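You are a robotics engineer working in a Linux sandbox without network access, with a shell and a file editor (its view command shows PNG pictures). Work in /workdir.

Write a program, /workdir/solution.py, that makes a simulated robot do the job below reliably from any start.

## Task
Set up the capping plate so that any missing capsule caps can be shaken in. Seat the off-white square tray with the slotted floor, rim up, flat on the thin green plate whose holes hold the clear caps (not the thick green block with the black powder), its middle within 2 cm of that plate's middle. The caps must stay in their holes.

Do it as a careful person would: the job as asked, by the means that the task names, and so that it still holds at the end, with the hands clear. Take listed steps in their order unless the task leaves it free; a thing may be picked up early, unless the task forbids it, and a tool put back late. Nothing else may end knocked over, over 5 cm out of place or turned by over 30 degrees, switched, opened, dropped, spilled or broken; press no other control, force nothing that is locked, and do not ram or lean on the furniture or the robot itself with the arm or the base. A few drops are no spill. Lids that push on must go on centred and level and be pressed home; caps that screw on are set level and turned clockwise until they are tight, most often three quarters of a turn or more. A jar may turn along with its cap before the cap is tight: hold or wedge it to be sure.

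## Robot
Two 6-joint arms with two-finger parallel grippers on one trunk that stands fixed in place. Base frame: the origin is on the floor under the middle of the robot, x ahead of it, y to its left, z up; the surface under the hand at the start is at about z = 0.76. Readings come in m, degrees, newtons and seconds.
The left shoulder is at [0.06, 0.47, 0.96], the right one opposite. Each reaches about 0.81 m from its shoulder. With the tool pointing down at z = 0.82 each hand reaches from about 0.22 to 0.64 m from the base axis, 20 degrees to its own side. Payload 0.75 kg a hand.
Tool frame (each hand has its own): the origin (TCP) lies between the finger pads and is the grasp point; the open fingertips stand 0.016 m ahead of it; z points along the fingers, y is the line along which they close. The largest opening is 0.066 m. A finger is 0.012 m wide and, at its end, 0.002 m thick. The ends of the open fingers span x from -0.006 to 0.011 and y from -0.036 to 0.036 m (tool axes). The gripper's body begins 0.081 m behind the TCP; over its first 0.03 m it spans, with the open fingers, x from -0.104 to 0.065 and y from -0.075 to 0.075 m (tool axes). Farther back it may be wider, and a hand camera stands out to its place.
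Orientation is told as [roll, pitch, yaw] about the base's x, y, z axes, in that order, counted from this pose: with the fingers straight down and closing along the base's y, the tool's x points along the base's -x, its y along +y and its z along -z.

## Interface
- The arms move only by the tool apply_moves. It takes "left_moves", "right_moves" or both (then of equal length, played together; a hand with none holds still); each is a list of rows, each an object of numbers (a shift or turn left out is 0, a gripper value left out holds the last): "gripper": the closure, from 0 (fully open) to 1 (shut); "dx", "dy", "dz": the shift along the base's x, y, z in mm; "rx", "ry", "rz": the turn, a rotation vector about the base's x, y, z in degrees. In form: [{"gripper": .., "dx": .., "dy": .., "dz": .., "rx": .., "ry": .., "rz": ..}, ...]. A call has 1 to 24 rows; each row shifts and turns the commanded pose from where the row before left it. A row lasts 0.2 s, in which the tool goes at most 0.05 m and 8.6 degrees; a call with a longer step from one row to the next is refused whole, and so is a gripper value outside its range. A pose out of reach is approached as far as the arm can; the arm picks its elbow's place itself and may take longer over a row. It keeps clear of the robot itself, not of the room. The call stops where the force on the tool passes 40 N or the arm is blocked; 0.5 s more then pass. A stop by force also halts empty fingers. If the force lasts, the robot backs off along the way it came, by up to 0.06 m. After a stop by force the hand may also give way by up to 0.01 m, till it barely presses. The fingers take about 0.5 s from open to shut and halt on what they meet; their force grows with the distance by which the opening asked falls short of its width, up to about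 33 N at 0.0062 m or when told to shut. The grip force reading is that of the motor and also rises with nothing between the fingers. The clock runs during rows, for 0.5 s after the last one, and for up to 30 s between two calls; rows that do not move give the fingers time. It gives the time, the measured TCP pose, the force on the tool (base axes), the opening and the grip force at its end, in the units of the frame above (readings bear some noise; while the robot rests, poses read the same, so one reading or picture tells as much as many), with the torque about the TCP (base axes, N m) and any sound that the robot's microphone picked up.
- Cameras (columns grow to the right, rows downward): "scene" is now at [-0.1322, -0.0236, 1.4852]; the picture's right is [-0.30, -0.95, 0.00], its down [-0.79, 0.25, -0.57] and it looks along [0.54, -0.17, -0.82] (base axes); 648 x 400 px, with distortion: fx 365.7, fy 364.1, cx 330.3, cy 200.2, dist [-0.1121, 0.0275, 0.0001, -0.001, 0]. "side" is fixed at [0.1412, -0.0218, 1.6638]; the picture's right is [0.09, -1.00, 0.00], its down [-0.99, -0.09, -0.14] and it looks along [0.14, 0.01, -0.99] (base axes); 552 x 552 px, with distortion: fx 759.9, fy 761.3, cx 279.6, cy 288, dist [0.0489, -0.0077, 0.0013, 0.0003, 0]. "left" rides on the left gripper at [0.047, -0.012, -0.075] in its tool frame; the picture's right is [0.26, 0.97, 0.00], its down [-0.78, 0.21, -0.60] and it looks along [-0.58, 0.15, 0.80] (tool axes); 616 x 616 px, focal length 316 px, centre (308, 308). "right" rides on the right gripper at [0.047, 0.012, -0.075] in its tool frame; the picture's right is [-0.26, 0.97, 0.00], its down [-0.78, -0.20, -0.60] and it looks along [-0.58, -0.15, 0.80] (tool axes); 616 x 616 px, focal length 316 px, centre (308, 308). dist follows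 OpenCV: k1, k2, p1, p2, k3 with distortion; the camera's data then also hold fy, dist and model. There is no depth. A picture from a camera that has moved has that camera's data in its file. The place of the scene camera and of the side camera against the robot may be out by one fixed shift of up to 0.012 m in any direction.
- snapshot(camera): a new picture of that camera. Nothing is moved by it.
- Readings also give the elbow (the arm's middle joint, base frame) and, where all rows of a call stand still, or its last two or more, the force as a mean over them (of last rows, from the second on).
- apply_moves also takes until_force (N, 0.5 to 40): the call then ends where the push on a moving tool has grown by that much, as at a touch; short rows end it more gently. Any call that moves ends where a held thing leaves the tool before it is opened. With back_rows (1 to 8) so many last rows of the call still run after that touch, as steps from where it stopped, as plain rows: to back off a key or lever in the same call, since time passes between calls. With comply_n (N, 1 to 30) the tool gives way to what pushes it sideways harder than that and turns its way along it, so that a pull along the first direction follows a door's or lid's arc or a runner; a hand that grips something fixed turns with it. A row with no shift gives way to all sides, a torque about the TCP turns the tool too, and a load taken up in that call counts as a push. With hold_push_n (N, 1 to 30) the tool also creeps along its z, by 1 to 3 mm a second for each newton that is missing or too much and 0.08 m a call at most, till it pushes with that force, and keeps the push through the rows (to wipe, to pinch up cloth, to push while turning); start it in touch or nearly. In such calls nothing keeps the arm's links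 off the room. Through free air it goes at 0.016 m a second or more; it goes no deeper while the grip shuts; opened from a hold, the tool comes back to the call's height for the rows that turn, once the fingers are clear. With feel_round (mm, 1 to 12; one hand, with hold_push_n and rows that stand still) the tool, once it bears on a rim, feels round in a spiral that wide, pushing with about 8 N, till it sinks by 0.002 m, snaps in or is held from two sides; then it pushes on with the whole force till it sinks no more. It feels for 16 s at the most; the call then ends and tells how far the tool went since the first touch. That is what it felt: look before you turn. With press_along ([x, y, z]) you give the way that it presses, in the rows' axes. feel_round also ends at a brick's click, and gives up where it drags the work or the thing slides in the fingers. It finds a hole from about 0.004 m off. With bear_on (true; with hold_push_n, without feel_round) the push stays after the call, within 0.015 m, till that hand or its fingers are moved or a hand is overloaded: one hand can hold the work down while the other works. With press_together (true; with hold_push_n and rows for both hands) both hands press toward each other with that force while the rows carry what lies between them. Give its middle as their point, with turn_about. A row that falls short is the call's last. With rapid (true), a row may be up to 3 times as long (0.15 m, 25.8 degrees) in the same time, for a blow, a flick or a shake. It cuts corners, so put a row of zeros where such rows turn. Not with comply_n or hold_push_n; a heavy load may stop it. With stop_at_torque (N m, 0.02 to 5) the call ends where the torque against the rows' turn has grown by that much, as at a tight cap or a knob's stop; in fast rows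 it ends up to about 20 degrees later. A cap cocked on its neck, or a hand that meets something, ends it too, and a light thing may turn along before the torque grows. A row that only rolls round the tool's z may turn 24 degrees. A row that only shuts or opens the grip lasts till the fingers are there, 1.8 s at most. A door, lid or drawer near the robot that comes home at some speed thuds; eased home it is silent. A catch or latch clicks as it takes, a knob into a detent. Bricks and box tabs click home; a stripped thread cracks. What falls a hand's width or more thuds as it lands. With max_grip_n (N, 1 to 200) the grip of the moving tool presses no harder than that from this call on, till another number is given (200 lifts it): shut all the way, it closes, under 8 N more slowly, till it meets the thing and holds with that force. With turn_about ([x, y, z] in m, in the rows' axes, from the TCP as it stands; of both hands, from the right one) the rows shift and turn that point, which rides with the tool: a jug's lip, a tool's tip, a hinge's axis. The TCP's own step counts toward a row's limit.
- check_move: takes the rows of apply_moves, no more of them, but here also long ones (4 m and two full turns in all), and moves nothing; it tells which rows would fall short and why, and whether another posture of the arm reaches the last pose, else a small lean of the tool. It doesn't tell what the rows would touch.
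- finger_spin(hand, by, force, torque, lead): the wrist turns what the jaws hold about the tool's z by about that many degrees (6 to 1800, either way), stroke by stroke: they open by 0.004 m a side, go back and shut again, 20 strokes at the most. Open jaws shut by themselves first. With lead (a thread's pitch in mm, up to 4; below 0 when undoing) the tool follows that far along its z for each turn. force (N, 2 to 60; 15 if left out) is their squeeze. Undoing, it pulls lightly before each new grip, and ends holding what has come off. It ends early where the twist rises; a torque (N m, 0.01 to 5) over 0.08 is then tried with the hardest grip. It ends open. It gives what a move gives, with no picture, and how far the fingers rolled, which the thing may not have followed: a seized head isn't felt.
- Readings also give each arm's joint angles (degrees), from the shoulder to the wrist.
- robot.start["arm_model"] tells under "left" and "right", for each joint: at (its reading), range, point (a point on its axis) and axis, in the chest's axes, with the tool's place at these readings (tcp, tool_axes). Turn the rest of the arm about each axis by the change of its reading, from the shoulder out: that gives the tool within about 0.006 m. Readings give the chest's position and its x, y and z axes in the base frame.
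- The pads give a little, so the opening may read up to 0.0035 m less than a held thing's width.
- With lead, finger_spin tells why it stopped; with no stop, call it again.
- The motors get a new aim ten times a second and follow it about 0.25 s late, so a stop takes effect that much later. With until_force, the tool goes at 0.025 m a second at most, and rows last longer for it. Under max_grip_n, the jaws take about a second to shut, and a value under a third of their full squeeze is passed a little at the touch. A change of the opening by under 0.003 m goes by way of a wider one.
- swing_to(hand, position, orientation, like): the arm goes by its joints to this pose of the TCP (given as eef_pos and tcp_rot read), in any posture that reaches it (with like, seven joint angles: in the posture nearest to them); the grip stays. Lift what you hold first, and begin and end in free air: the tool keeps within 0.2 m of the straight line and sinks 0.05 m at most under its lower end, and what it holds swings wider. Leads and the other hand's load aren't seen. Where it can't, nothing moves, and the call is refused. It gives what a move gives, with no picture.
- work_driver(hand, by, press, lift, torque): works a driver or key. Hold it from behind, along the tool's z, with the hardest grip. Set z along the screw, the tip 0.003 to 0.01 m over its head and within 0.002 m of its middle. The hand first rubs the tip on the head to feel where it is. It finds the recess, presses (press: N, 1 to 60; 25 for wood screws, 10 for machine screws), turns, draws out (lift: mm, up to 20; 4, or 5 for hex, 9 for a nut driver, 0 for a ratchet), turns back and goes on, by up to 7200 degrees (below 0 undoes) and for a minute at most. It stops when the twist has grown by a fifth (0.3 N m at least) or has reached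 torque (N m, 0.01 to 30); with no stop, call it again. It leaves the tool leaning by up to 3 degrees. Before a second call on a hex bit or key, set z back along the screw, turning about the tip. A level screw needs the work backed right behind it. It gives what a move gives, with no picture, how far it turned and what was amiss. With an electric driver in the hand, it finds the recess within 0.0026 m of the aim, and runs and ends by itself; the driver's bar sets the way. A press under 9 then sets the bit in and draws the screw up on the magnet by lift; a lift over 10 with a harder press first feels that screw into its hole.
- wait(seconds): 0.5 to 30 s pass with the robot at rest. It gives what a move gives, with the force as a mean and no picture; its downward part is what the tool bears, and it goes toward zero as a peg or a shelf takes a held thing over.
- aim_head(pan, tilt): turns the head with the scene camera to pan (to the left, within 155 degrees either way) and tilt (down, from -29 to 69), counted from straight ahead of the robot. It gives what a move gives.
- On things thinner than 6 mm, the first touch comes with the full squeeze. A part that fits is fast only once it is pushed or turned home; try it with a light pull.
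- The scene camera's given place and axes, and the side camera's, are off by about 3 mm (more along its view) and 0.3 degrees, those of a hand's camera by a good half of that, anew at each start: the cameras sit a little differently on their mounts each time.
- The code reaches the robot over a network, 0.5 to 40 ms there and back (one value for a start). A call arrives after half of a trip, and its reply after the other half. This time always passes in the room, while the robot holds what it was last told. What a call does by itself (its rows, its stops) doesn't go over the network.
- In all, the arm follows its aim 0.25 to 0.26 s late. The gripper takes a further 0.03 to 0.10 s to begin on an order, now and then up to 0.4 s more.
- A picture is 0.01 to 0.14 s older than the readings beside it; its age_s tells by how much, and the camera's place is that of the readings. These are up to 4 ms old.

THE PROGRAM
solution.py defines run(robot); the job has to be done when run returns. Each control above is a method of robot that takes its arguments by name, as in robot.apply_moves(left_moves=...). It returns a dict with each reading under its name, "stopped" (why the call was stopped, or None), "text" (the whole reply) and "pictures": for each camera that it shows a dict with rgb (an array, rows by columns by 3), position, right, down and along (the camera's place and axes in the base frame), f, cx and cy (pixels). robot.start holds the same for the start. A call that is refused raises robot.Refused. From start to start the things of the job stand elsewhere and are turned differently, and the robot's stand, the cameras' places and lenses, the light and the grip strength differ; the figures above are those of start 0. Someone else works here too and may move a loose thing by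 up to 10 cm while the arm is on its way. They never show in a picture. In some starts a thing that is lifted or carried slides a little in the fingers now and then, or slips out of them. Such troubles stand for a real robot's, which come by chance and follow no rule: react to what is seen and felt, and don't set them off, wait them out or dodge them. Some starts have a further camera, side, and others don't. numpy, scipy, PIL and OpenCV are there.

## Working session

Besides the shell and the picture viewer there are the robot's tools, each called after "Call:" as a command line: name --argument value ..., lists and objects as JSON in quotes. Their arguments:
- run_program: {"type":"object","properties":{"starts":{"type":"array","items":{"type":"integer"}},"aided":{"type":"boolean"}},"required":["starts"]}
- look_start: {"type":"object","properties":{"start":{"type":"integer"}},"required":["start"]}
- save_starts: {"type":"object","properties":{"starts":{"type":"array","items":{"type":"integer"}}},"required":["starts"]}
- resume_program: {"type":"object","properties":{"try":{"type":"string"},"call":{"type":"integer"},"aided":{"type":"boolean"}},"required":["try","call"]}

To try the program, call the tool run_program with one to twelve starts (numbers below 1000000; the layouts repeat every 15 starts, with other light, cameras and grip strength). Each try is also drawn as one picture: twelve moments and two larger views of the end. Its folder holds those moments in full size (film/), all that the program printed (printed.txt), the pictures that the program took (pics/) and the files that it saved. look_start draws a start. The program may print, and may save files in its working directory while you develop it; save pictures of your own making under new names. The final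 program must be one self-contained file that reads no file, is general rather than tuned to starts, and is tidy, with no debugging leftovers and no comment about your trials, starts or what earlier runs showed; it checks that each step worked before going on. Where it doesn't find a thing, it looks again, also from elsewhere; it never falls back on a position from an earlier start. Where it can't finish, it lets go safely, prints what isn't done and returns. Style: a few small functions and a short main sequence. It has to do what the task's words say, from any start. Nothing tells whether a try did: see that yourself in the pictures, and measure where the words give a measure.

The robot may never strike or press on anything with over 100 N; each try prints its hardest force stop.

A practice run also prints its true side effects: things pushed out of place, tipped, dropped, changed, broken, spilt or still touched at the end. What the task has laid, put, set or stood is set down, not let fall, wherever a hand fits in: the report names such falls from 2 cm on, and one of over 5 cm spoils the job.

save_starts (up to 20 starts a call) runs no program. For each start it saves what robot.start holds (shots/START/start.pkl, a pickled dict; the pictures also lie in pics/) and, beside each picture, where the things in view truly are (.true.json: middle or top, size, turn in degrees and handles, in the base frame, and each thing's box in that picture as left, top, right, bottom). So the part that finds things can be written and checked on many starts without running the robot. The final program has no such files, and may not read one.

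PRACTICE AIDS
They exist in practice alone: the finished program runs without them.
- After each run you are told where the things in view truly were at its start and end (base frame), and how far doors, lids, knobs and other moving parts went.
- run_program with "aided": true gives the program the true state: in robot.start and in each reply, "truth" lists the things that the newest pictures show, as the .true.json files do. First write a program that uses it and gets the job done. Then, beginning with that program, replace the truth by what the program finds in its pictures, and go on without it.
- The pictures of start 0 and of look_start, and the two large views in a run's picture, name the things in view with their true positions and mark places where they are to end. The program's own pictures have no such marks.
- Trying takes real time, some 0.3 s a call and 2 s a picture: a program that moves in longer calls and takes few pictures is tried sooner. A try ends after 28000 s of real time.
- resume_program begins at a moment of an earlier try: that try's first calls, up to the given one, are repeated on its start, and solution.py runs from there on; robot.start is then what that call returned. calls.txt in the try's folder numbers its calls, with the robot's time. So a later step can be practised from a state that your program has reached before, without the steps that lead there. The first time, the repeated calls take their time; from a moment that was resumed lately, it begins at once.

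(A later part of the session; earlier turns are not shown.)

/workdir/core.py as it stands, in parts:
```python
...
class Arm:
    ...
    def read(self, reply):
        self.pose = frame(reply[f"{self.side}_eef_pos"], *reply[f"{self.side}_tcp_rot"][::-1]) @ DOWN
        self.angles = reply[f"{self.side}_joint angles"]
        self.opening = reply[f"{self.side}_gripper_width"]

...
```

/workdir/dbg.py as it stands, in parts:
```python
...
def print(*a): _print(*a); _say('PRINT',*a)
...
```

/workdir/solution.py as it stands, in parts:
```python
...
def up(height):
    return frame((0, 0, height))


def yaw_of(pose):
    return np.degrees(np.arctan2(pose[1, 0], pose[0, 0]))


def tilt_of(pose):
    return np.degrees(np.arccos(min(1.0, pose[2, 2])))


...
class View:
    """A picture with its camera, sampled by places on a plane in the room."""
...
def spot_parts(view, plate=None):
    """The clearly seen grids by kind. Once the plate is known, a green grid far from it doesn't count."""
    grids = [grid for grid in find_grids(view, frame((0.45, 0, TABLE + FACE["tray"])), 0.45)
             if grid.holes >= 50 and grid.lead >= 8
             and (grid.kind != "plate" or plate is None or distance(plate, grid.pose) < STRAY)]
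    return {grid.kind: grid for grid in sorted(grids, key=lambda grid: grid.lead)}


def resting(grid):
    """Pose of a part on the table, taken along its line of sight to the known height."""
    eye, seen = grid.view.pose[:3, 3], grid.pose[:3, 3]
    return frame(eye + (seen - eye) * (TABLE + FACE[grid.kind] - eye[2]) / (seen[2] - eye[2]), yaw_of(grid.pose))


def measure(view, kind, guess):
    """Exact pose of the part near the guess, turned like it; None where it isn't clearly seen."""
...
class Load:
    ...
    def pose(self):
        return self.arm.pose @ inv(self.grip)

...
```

Call:
run_program --starts '[316,317,318,319,320,321,322]'

```text
start 316: the program ran to its end; ended at 162 s after 158 calls; force stops 0; side effects: none; picture: runs/027_start316/film.png
truly, at the start (base frame, m): capsule shaker tray middle [0.428, 0.128, 0.774], turned 32.0 degrees; capping plate face top [0.425, -0.174, 0.772], turned -72.0 degrees; capsule cap middle [0.351, -0.136, 0.77], turned -152.0 degrees; capsule cap middle [0.355, -0.149, 0.77], turned -127.0 degrees; capsule cap middle [0.364, -0.132, 0.77], turned 55.0 degrees; capsule cap middle [0.363, -0.173, 0.77], turned -111.0 degrees; capsule cap middle [0.372, -0.157, 0.77], turned 20.0 degrees; capsule cap middle [0.376, -0.128, 0.77], turned 169.0 degrees; capsule cap middle [0.38, -0.141, 0.77], turned -68.0 degrees; capsule cap middle [0.389, -0.124, 0.77], turned -32.0 degrees; capsule cap middle [0.392, -0.137, 0.77], turned -134.0 degrees; capsule cap middle [0.409, -0.145, 0.77], turned 153.0 degrees; capsule cap middle [0.413, -0.158, 0.77], turned 15.0 degrees; capsule cap middle [0.434, -0.137, 0.77], turned -19.0 degrees; capsule cap middle [0.425, -0.195, 0.77], turned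 21.0 degrees; capping plate middle [0.425, -0.174, 0.766], turned -72.0 degrees
truly, at the end (base frame, m): capsule shaker tray middle [0.425, -0.175, 0.787], turned 18.0 degrees; capping plate face top [0.425, -0.174, 0.772], turned -72.0 degrees; capsule cap middle [0.425, -0.195, 0.77], turned 21.0 degrees; capsule cap middle [0.372, -0.157, 0.77], turned 20.0 degrees; capsule cap middle [0.454, -0.199, 0.77], turned 169.0 degrees; capping plate middle [0.425, -0.174, 0.766], turned -72.0 degrees; capsule cap middle [0.38, -0.141, 0.77], turned -68.0 degrees; capsule cap middle [0.474, -0.179, 0.77], turned -180.0 degrees; capsule cap middle [0.434, -0.138, 0.77], turned -19.0 degrees; capsule cap middle [0.466, -0.154, 0.77], turned 176.0 degrees; capsule cap middle [0.483, -0.163, 0.77], turned 173.0 degrees; capsule cap middle [0.475, -0.138, 0.77], turned -18.0 degrees; capsule cap middle [0.471, -0.126, 0.77], turned 27.0 degrees; kitchen scale tare button middle [0.65, -0.469, 0.779], slid to -0.0 (shut 0.0, open 0.002)
truly, parts that move: kitchen scale tare button slides from 0 (shut) to 2 (open) mm: -0 at the start, -0 to -0 on the way, -0 at the end
Looking again: the tray has worked loose in the fingers
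Looking again: the right hand was stopped: stopped in row 3 (right hand): the held thing left the tool; the commanded pose is now the measured one
The tray is seated on the capping plate.

start 317: the program ran to its end; ended at 105 s after 103 calls; force stops 0; side effects: none; picture: runs/027_start317/film.png
truly, at the start (base frame, m): capsule shaker tray middle [0.47, 0.183, 0.774], turned -142.0 degrees; capping plate face top [0.395, -0.153, 0.772], turned -91.0 degrees; capsule cap middle [0.337, -0.146, 0.77], turned -52.0 degrees; capsule cap middle [0.336, -0.159, 0.77], turned 165.0 degrees; capping plate middle [0.395, -0.153, 0.766], turned -91.0 degrees; filled capsule body middle [0.702, 0.304, 0.785], turned -4.0 degrees; filled capsule body middle [0.702, 0.318, 0.785], turned 108.0 degrees; filled capsule body middle [0.715, 0.304, 0.785], turned 175.0 degrees; filled capsule body middle [0.715, 0.317, 0.785], turned -58.0 degrees; filled capsule body middle [0.715, 0.33, 0.785], turned -162.0 degrees; filled capsule body middle [0.728, 0.304, 0.785], turned -84.0 degrees; filled capsule body middle [0.702, 0.37, 0.785], turned 47.0 degrees; filled capsule body middle [0.715, 0.343, 0.785], turned -2.0 degrees; filled capsule body middle [0.728, 0.317, 0.785], turned -69.0 degrees; filled capsule body middle [0.715, 0.356, 0.785], turned -24.0 degrees; middle plate middle [0.727, 0.086, 0.764], turned -91.0 degrees
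truly, at the end (base frame, m): capsule shaker tray middle [0.395, -0.153, 0.787], turned 179.0 degrees; capping plate face top [0.395, -0.153, 0.772], turned -91.0 degrees; capping plate middle [0.395, -0.153, 0.766], turned -91.0 degrees; filled capsule body middle [0.702, 0.318, 0.785], turned 108.0 degrees; filled capsule body middle [0.702, 0.304, 0.785], turned -4.0 degrees; filled capsule body middle [0.702, 0.37, 0.785], turned 47.0 degrees; filled capsule body middle [0.702, 0.395, 0.785], turned -35.0 degrees; filled capsule body middle [0.715, 0.33, 0.785], turned -162.0 degrees; filled capsule body middle [0.715, 0.317, 0.785], turned -58.0 degrees; filled capsule body middle [0.715, 0.304, 0.785], turned 175.0 degrees; filled capsule body middle [0.715, 0.343, 0.785], turned -2.0 degrees
The tray is seated on the capping plate.

start 318: the program ran to its end; ended at 139 s after 138 calls; force stops 0; side effects: none; picture: runs/027_start318/film.png
truly, at the start (base frame, m): capsule shaker tray middle [0.357, 0.123, 0.774], turned -9.0 degrees; capping plate face top [0.327, -0.087, 0.772], turned -114.0 degrees; capsule cap middle [0.283, -0.075, 0.77], turned 151.0 degrees; capsule cap middle [0.271, -0.07, 0.77], turned 142.0 degrees; capsule cap middle [0.277, -0.087, 0.77], turned 3.0 degrees; capsule cap middle [0.288, -0.063, 0.77], turned -14.0 degrees; capsule cap middle [0.295, -0.08, 0.77], turned 43.0 degrees; capsule cap middle [0.266, -0.082, 0.77], turned -88.0 degrees; capsule cap middle [0.276, -0.058, 0.77], turned -74.0 degrees; capsule cap middle [0.289, -0.092, 0.77], turned -53.0 degrees; capsule cap middle [0.3, -0.068, 0.77], turned -118.0 degrees; capsule cap middle [0.272, -0.099, 0.77], turned -49.0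 degrees; capsule cap middle [0.26, -0.094, 0.77], turned -75.0 degrees; capsule cap middle [0.293, -0.051, 0.77], turned -3.0 degrees; capsule cap middle [0.306, -0.085, 0.77], turned 138.0 degrees; capsule cap middle [0.284, -0.104, 0.77], turned -59.0 degrees
truly, at the end (base frame, m): capsule shaker tray middle [0.328, -0.084, 0.788], turned -23.0 degrees; capping plate face top [0.328, -0.084, 0.772], turned -113.0 degrees; capsule cap middle [0.358, -0.161, 0.77], turned -82.0 degrees; capsule cap middle [0.374, -0.125, 0.77], turned 14.0 degrees; capsule cap middle [0.331, -0.093, 0.77], turned -44.0 degrees; capsule cap middle [0.389, -0.089, 0.77], turned -59.0 degrees; capsule cap middle [0.377, -0.084, 0.77], turned 108.0 degrees; capping plate middle [0.328, -0.084, 0.766], turned -113.0 degrees; capsule cap middle [0.353, -0.074, 0.77], turned -5.0 degrees; capsule cap middle [0.341, -0.069, 0.77], turned 105.0 degrees; capsule cap middle [0.358, -0.062, 0.77], turned -62.0 degrees; capsule cap middle [0.404, -0.054, 0.77], turned 170.0 degrees; kitchen scale tare button middle [0.6, -0.419, 0.779], slid to -0.0 (shut 0.0, open 0.002); capsule cap middle [0.369, -0.038, 0.77], turned 2.0 degrees; capsule cap middle [0.309, -0.013, 0.77], turned 12.0 degrees; capsule cap middle [0.297, -0.007, 0.77], turned 166.0 degrees
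truly, parts that move: kitchen scale tare button slides from 0 (shut) to 2 (open) mm: -0 at the start, -0 to -0 on the way, -0 at the end
Looking again: the tray has worked loose in the fingers
Looking again: the tray has slipped out of the fingers
Looking again: the right hand was stopped: stopped in row 2 (right hand): the held thing left the tool; the commanded pose is now the measured one
The tray is seated on the capping plate.

start 319: the program ran to its end; ended at 78 s after 80 calls; force stops 0; side effects: none; picture: runs/027_start319/film.png
truly, at the start (base frame, m): capsule shaker tray middle [0.381, 0.181, 0.774], turned -164.0 degrees; capping plate face top [0.35, -0.039, 0.772], turned -168.0 degrees; capsule cap middle [0.309, -0.001, 0.77], turned -103.0 degrees; capsule cap middle [0.344, 0.019, 0.77], turned -129.0 degrees; capping plate middle [0.35, -0.039, 0.766], turned -168.0 degrees; powder guard frame middle [0.66, 0.4, 0.802], turned -90.0 degrees; sprung hole plate middle [0.66, 0.4, 0.793], slid to -0.0 (shut 0.0, open 0.014); body plate middle [0.66, 0.4, 0.784], turned -90.0 degrees; middle plate middle [0.627, 0.136, 0.764], turned -91.0 degrees
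truly, at the end (base frame, m): capsule shaker tray middle [0.35, -0.04, 0.786], turned -168.0 degrees; capping plate face top [0.35, -0.039, 0.772], turned -168.0 degrees; capsule cap middle [0.319, -0.052, 0.77], turned 72.0 degrees; capsule cap middle [0.304, -0.042, 0.77], turned 17.0 degrees; capsule cap middle [0.317, -0.04, 0.77], turned 66.0 degrees; capsule cap middle [0.33, -0.037, 0.77], turned -75.0 degrees; capping plate middle [0.35, -0.039, 0.766], turned -168.0 degrees; capsule cap middle [0.301, -0.029, 0.77], turned -105.0 degrees; capsule cap middle [0.314, -0.027, 0.77], turned -43.0 degrees; capsule cap middle [0.327, -0.024, 0.77], turned 151.0 degrees; capsule cap middle [0.34, -0.021, 0.77], turned 83.0 degrees; capsule cap middle [0.344, 0.019, 0.77], turned -129.0 degrees; capsule cap middle [0.299, -0.017, 0.77], turned 9.0 degrees; capsule cap middle [0.312, -0.014, 0.77], turned -114.0 degrees; capsule cap middle [0.332, 0.017, 0.77], turned 87.0 degrees; capsule cap middle [0.324, -0.011, 0.77], turned -107.0 degrees
truly, parts that move: sprung hole plate slides from 0 (shut) to 14 (open) mm: -0 at the start, -0 to -0 on the way, -0 at the end; pill box's Monday lid turns from 0 (shut) to 125 (open) degrees: -0 at the start, -0 to -0 on the way, -0 at the end
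Looking again: the tray has been moved
The tray is seated on the capping plate.

start 320: the program ran to its end; ended at 102 s after 97 calls; force stops 0; side effects: none; picture: runs/027_start320/film.png
truly, at the start (base frame, m): capsule shaker tray middle [0.389, 0.121, 0.774], turned 68.0 degrees; capping plate face top [0.418, -0.145, 0.772], turned 48.0 degrees; capsule cap middle [0.344, -0.14, 0.77], turned -49.0 degrees; capsule cap middle [0.335, -0.15, 0.77], turned -19.0 degrees; capsule cap middle [0.361, -0.121, 0.77], turned 102.0 degrees; capsule cap middle [0.362, -0.139, 0.77], turned -1.0 degrees; capsule cap middle [0.37, -0.111, 0.77], turned -159.0 degrees; capsule cap middle [0.365, -0.176, 0.77], turned 163.0 degrees; capsule cap middle [0.427, -0.144, 0.77], turned -46.0 degrees; capping plate middle [0.418, -0.145, 0.766], turned 48.0 degrees; middle plate middle [0.677, 0.086, 0.764], turned -91.0 degrees; sprung hole plate middle [0.71, 0.35, 0.793], slid to -0.0 (shut 0.0, open 0.014); powder guard frame middle [0.71, 0.35, 0.802], turned -90.0 degrees; body plate middle [0.71, 0.35, 0.784], turned -90.0 degrees
truly, at the end (base frame, m): capsule shaker tray middle [0.418, -0.145, 0.788], turned 48.0 degrees; capping plate face top [0.418, -0.145, 0.772], turned 48.0 degrees; capping plate middle [0.418, -0.145, 0.766], turned 48.0 degrees; kitchen scale tare button middle [0.65, -0.519, 0.779], slid to -0.0 (shut 0.0, open 0.002); sprung hole plate middle [0.71, 0.35, 0.793], slid to -0.0 (shut 0.0, open 0.014); powder guard frame middle [0.71, 0.35, 0.802], turned -90.0 degrees
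truly, parts that move: sprung hole plate slides from 0 (shut) to 14 (open) mm: -0 at the start, -0 to -0 on the way, -0 at the end; kitchen scale tare button slides from 0 (shut) to 2 (open) mm: -0 at the start, -0 to -0 on the way, -0 at the end; pill box's Monday lid turns from 0 (shut) to 125 (open) degrees: -0 at the start, -0 to -0 on the way, -0 at the end
The tray is seated on the capping plate.

start 321: the program ran to its end; ended at 74 s after 71 calls; force stops 0; side effects: none; picture: runs/027_start321/film.png
truly, at the start (base frame, m): capsule shaker tray middle [0.372, 0.09, 0.774], turned 5.0 degrees; capping plate face top [0.372, -0.149, 0.772], turned 112.0 degrees; capsule cap middle [0.318, -0.136, 0.77], turned 53.0 degrees; capsule cap middle [0.33, -0.131, 0.77], turned 34.0 degrees; capsule cap middle [0.313, -0.124, 0.77], turned -35.0 degrees; capsule cap middle [0.301, -0.129, 0.77], turned -78.0 degrees; capsule cap middle [0.325, -0.119, 0.77], turned 116.0 degrees; capsule cap middle [0.308, -0.112, 0.77], turned -177.0 degrees; capsule cap middle [0.296, -0.117, 0.77], turned 150.0 degrees; capsule cap middle [0.359, -0.133, 0.77], turned 150.0 degrees; capsule cap middle [0.32, -0.107, 0.77], turned 133.0 degrees; capsule cap middle [0.354, -0.121, 0.77], turned -6.0 degrees; capsule cap middle [0.344, -0.097, 0.77], turned 100.0 degrees; capsule cap middle [0.38, -0.153, 0.77], turned -43.0 degrees; capsule cap middle [0.361, -0.104, 0.77], turned -62.0 degrees; capping plate middle [0.372, -0.149, 0.766], turned 112.0 degrees
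truly, at the end (base frame, m): capsule shaker tray middle [0.372, -0.149, 0.786], turned 22.0 degrees; capping plate face top [0.372, -0.149, 0.772], turned 112.0 degrees; capsule cap middle [0.34, -0.225, 0.77], turned 48.0 degrees; capsule cap middle [0.325, -0.189, 0.77], turned 168.0 degrees; capsule cap middle [0.337, -0.184, 0.77], turned -25.0 degrees; capping plate middle [0.372, -0.149, 0.766], turned 112.0 degrees; capsule cap middle [0.361, -0.104, 0.77], turned -61.0 degrees; sprung hole plate middle [0.66, 0.3, 0.793], slid to -0.0 (shut 0.0, open 0.014); powder guard frame middle [0.66, 0.3, 0.802], turned -90.0 degrees; body plate middle [0.66, 0.3, 0.784], turned -90.0 degrees; kitchen scale tare button middle [0.6, -0.569, 0.779], slid to -0.0 (shut 0.0, open 0.002)
truly, parts that move: sprung hole plate slides from 0 (shut) to 14 (open) mm: -0 at the start, -0 to -0 on the way, -0 at the end; kitchen scale tare button slides from 0 (shut) to 2 (open) mm: -0 at the start, -0 to -0 on the way, -0 at the end
The tray is seated on the capping plate.

start 322: the program ran to its end; ended at 120 s after 117 calls; force stops 0; side effects: none; picture: runs/027_start322/film.png
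truly, at the start (base frame, m): capsule shaker tray middle [0.396, 0.197, 0.774], turned 108.0 degrees; capping plate face top [0.444, -0.077, 0.772], turned 124.0 degrees; capsule cap middle [0.363, -0.062, 0.77], turned 162.0 degrees; capsule cap middle [0.37, -0.073, 0.77], turned -66.0 degrees; capsule cap middle [0.373, -0.055, 0.77], turned -165.0 degrees; capsule cap middle [0.381, -0.065, 0.77], turned -22.0 degrees; capsule cap middle [0.384, -0.047, 0.77], turned 145.0 degrees; capsule cap middle [0.403, -0.098, 0.77], turned -158.0 degrees; capping plate middle [0.444, -0.077, 0.766], turned 124.0 degrees; capsule cap middle [0.445, -0.021, 0.77], turned -58.0 degrees; middle plate middle [0.627, 0.136, 0.764], turned -91.0 degrees; powder guard frame middle [0.66, 0.4, 0.802], turned -90.0 degrees; sprung hole plate middle [0.66, 0.4, 0.793], slid to -0.0 (shut 0.0, open 0.014); body plate middle [0.66, 0.4, 0.784], turned -90.0 degrees
truly, at the end (base frame, m): capsule shaker tray middle [0.444, -0.077, 0.786], turned -145.0 degrees; capping plate face top [0.444, -0.077, 0.772], turned 124.0 degrees; capping plate middle [0.444, -0.077, 0.766], turned 124.0 degrees; kitchen scale tare button middle [0.6, -0.469, 0.779], slid to -0.0 (shut 0.0, open 0.002); sprung hole plate middle [0.66, 0.4, 0.793], slid to -0.0 (shut 0.0, open 0.014); powder guard frame middle [0.66, 0.4, 0.802], turned -90.0 degrees; body plate middle [0.66, 0.4, 0.784], turned -90.0 degrees; middle plate middle [0.627, 0.136, 0.764], turned -91.0 degrees; pill box's Monday lid middle [0.572, -0.604, 0.784], turned to -0.0 degrees (shut 0.0, open 125.0); kitchen scale middle [0.69, -0.42, 0.769], turned -94.0 degrees
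truly, parts that move: sprung hole plate slides from 0 (shut) to 14 (open) mm: -0 at the start, -0 to -0 on the way, -0 at the end; kitchen scale tare button slides from 0 (shut) to 2 (open) mm: -0 at the start, -0 to -0 on the way, -0 at the end; pill box's Wednesday lid turns from 0 (shut) to 125 (open) degrees: -0 at the start, -0 to -0 on the way, -0 at the end; pill box's Thursday lid turns from 0 (shut) to 125 (open) degrees: -0 at the start, -0 to -0 on the way, -0 at the end; pill box's Monday lid turns from 0 (shut) to 125 (open) degrees: -0 at the start, -0 to -0 on the way, -0 at the end
Looking again: the tray has been moved
The tray is seated on the capping plate.
```

```bash
cd /workdir && cat t20.py && cat runs/026_start308/pics/161_left.json && cat > t30.py <<'EOF'
import sys, glob, json, re
import numpy as np
from PIL import Image
import solution as S
from numpy.linalg import inv
def load(p):
    d=json.load(open(p[:-4]+'.json')); d['rgb']=np.array(Image.open(p).convert('RGB')); return d
for run in sys.argv[1:]:
    pics=sorted(glob.glob(run+'/pics/*.png'))
    hand=[p for p in pics if 'left' in p[-9:] or 'right' in p[-10:]]
    last=hand[-1]; side=last.split('_')[-1]
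    scene=S.View(load([p for p in pics if p.endswith('scene.png')][-1]))
    parts=S.spot_parts(scene)
    if 'tray' not in parts: print(run,'no tray'); continue
    t=S.resting(parts['tray']); t[2,3]=S.TABLE+0.012
    v=S.View(load(last))
    same=[p for p in hand if p.endswith(side) and np.linalg.norm(np.array(json.load(open(p[:-4]+'.json'))['position'])-v.pose[:3,3])<0.002]
    plate=S.measure(S.View(load(same[0])),'plate',t)
    if plate is None: print(run,'no plate',same[0]); continue
    goal=plate@S.up(0.01)
    off=inv(goal)@S.measure(v,'tray',goal)
    corners=[(off@np.array([a*S.HALF,b*S.HALF,0,1]))[2]*1000 for a in(-1,1) for b in(-1,1)]
    print(run, 'xy %.1f %.1f z %.1f yaw %.2f tilt %.2f'%(*(off[:3,3]*1000),S.yaw_of(off),S.tilt_of(off)),'corners',np.round(corners,1))
EOF
python t30.py runs/026_start* runs/027_start*
```

```text
import sys, json, glob, numpy as np
from PIL import Image
from core import *
def pic(p):
    d = json.load(open(p + ".json")); d["rgb"] = np.array(Image.open(p + ".png").convert("RGB")); return d
run_ = sys.argv[1]
for f in sorted(glob.glob(run_ + "/pics/*.png")):
    p = f[:-4]
    v = View(pic(p))
    if "scene" in p or "side" in p:
        g = find_grids(v, frame((0.45, 0, TABLE + 0.01)), 0.45)
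    else:
        g = find_grids(v, frame((0.4, 0.05, TABLE + 0.01)), 0.3)
    print(p.split("/")[-1], [(x.kind, np.round(x.pose[:3, 3], 4).tolist(), round(yaw_of(x.pose) % 90, 1), round(tilt_of(x.pose), 1), int(x.holes), int(x.lead)) for x in g if x.kind])
{"position": [0.3388, 0.0034, 1.0357], "right": [0.8395, 0.5324, -0.1087], "down": [0.3272, -0.3355, 0.8834], "along": [0.4339, -0.7772, -0.4559], "f": 316.2, "cx": 308.0, "cy": 308.0, "age_s": 0.026}runs/026_start308 no plate runs/026_start308/pics/148_left.png
runs/026_start309 no plate runs/026_start309/pics/102_left.png
runs/026_start310 no plate runs/026_start310/pics/054_left.png
runs/026_start311 no plate runs/026_start311/pics/140_left.png
runs/026_start312 xy -0.1 -1.0 z -0.6 yaw -0.01 tilt 0.25 corners [-0.4 -0.2 -1.  -0.8]
runs/026_start313 no plate runs/026_start313/pics/114_left.png
runs/026_start314 no plate runs/026_start314/pics/119_left.png
runs/026_start315 xy -0.1 -0.3 z 1.2 yaw 0.25 tilt 0.47 corners [1.  0.3 2.  1.3]
runs/027_start316 no plate runs/027_start316/pics/172_left.png
runs/027_start317 no plate runs/027_start317/pics/109_left.png
runs/027_start318 no plate runs/027_start318/pics/148_left.png
runs/027_start319 no plate runs/027_start319/pics/062_right.png
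runs/027_start320 no plate runs/027_start320/pics/104_left.png
runs/027_start321 no plate runs/027_start321/pics/068_left.png
runs/027_start322 no plate runs/027_start322/pics/126_left.png
```

View /workdir/runs/027_start318/film.png

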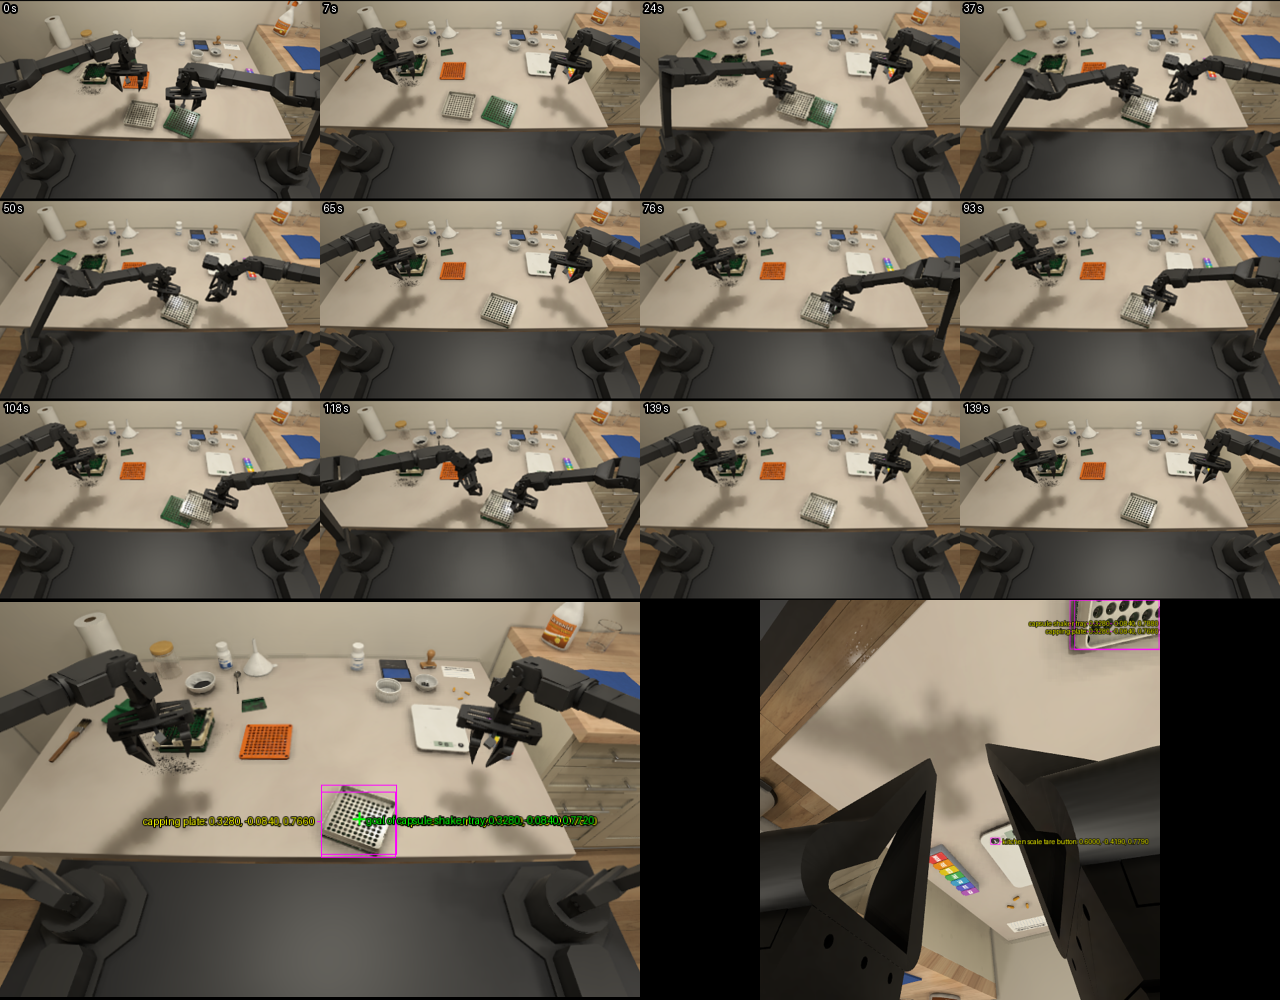

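```bash
cd /workdir && for f in runs/026_start308/pics/1*_left.json; do echo -n "$f "; python -c "import json,sys; d=json.load(open('$f')); print(d['position'], d['along'])"; done
python - <<'EOF'
s=open('/workdir/t30.py').read()
s=s.replace("<0.002]","<0.03]")
open('/workdir/t30.py','w').write(s)
EOF
python t30.py runs/026_start* runs/027_start*
```

```text
runs/026_start308/pics/104_left.json [0.3404, 0.0031, 1.0296] [0.4316, -0.771, -0.4683]
runs/026_start308/pics/113_left.json [0.3401, 0.003, 1.0302] [0.4318, -0.7723, -0.466]
runs/026_start308/pics/116_left.json [0.3399, 0.0031, 1.0305] [0.4319, -0.7726, -0.4654]
runs/026_start308/pics/119_left.json [0.3397, 0.0034, 1.0308] [0.432, -0.7728, -0.4648]
runs/026_start308/pics/122_left.json [0.3396, 0.0034, 1.0312] [0.4321, -0.7732, -0.4641]
runs/026_start308/pics/126_left.json [0.3396, 0.0033, 1.0316] [0.4321, -0.7736, -0.4634]
runs/026_start308/pics/129_left.json [0.3395, 0.0033, 1.0319] [0.4322, -0.7739, -0.4628]
runs/026_start308/pics/132_left.json [0.3394, 0.0032, 1.0323] [0.4323, -0.7743, -0.4622]
runs/026_start308/pics/135_left.json [0.3394, 0.0032, 1.0326] [0.4324, -0.7746, -0.4617]
runs/026_start308/pics/138_left.json [0.339, 0.0033, 1.0327] [0.4326, -0.7748, -0.461]
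runs/026_start308/pics/142_left.json [0.3389, 0.0033, 1.033] [0.4327, -0.7751, -0.4604]
runs/026_start308/pics/145_left.json [0.3391, 0.0035, 1.0334] [0.4329, -0.7754, -0.4598]
runs/026_start308/pics/148_left.json [0.339, 0.0036, 1.0338] [0.4331, -0.7756, -0.4593]
runs/026_start308/pics/151_left.json [0.339, 0.0034, 1.0339] [0.4327, -0.7761, -0.4588]
runs/026_start308/pics/155_left.json [0.3389, 0.0034, 1.0343] [0.4328, -0.7764, -0.4582]
runs/026_start308/pics/161_left.json [0.3388, 0.0034, 1.0357] [0.4339, -0.7772, -0.4559]
runs/026_start308 xy -1.6 -0.2 z 1.7 yaw -0.07 tilt 0.76 corners [1.6 3.1 0.3 1.8]
runs/026_start309 xy -0.0 0.6 z 0.9 yaw 0.06 tilt 1.00 corners [ 2.1 -0.6  2.3 -0.4]
runs/026_start310 xy 0.2 0.5 z 0.2 yaw 0.12 tilt 1.07 corners [ 1.5  1.8 -1.4 -1. ]
runs/026_start311 xy -0.3 -0.9 z -0.4 yaw 0.22 tilt 0.18 corners [-0.7 -0.2 -0.6 -0.1]
runs/026_start312 xy -0.1 -1.0 z -0.6 yaw -0.01 tilt 0.25 corners [-0.4 -0.2 -1.  -0.8]
runs/026_start313 xy -0.1 -0.0 z 0.6 yaw 0.50 tilt 1.49 corners [-1.2  2.7 -1.6  2.3]
runs/026_start314 xy 0.0 -0.4 z 1.8 yaw 0.63 tilt 0.69 corners [1.8 0.5 3.1 1.7]
runs/026_start315 xy -0.1 -0.3 z 1.2 yaw 0.25 tilt 0.47 corners [1.  0.3 2.  1.3]
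runs/027_start316 xy 0.1 0.3 z 0.6 yaw 0.12 tilt 1.10 corners [ 2.2 -0.7  2.  -0.9]
runs/027_start317 xy 0.1 0.3 z 0.0 yaw 0.10 tilt 1.01 corners [ 1.5 -1.2  1.3 -1.4]
runs/027_start318 xy -0.9 -0.0 z -0.5 yaw 0.18 tilt 1.40 corners [ 1.  -2.7  1.6 -2.1]
runs/027_start319 xy -0.5 1.1 z -0.9 yaw -0.00 tilt 0.22 corners [-0.5 -0.8 -1.1 -1.3]
runs/027_start320 xy -0.5 0.3 z 1.4 yaw 0.08 tilt 0.54 corners [2.  2.3 0.6 0.8]
runs/027_start321 xy -0.3 -0.4 z -1.3 yaw -0.10 tilt 0.52 corners [-2.2 -0.9 -1.6 -0.4]
runs/027_start322 xy -0.5 0.0 z -0.5 yaw 0.20 tilt 0.19 corners [-0.4 -0.1 -0.8 -0.6]
```

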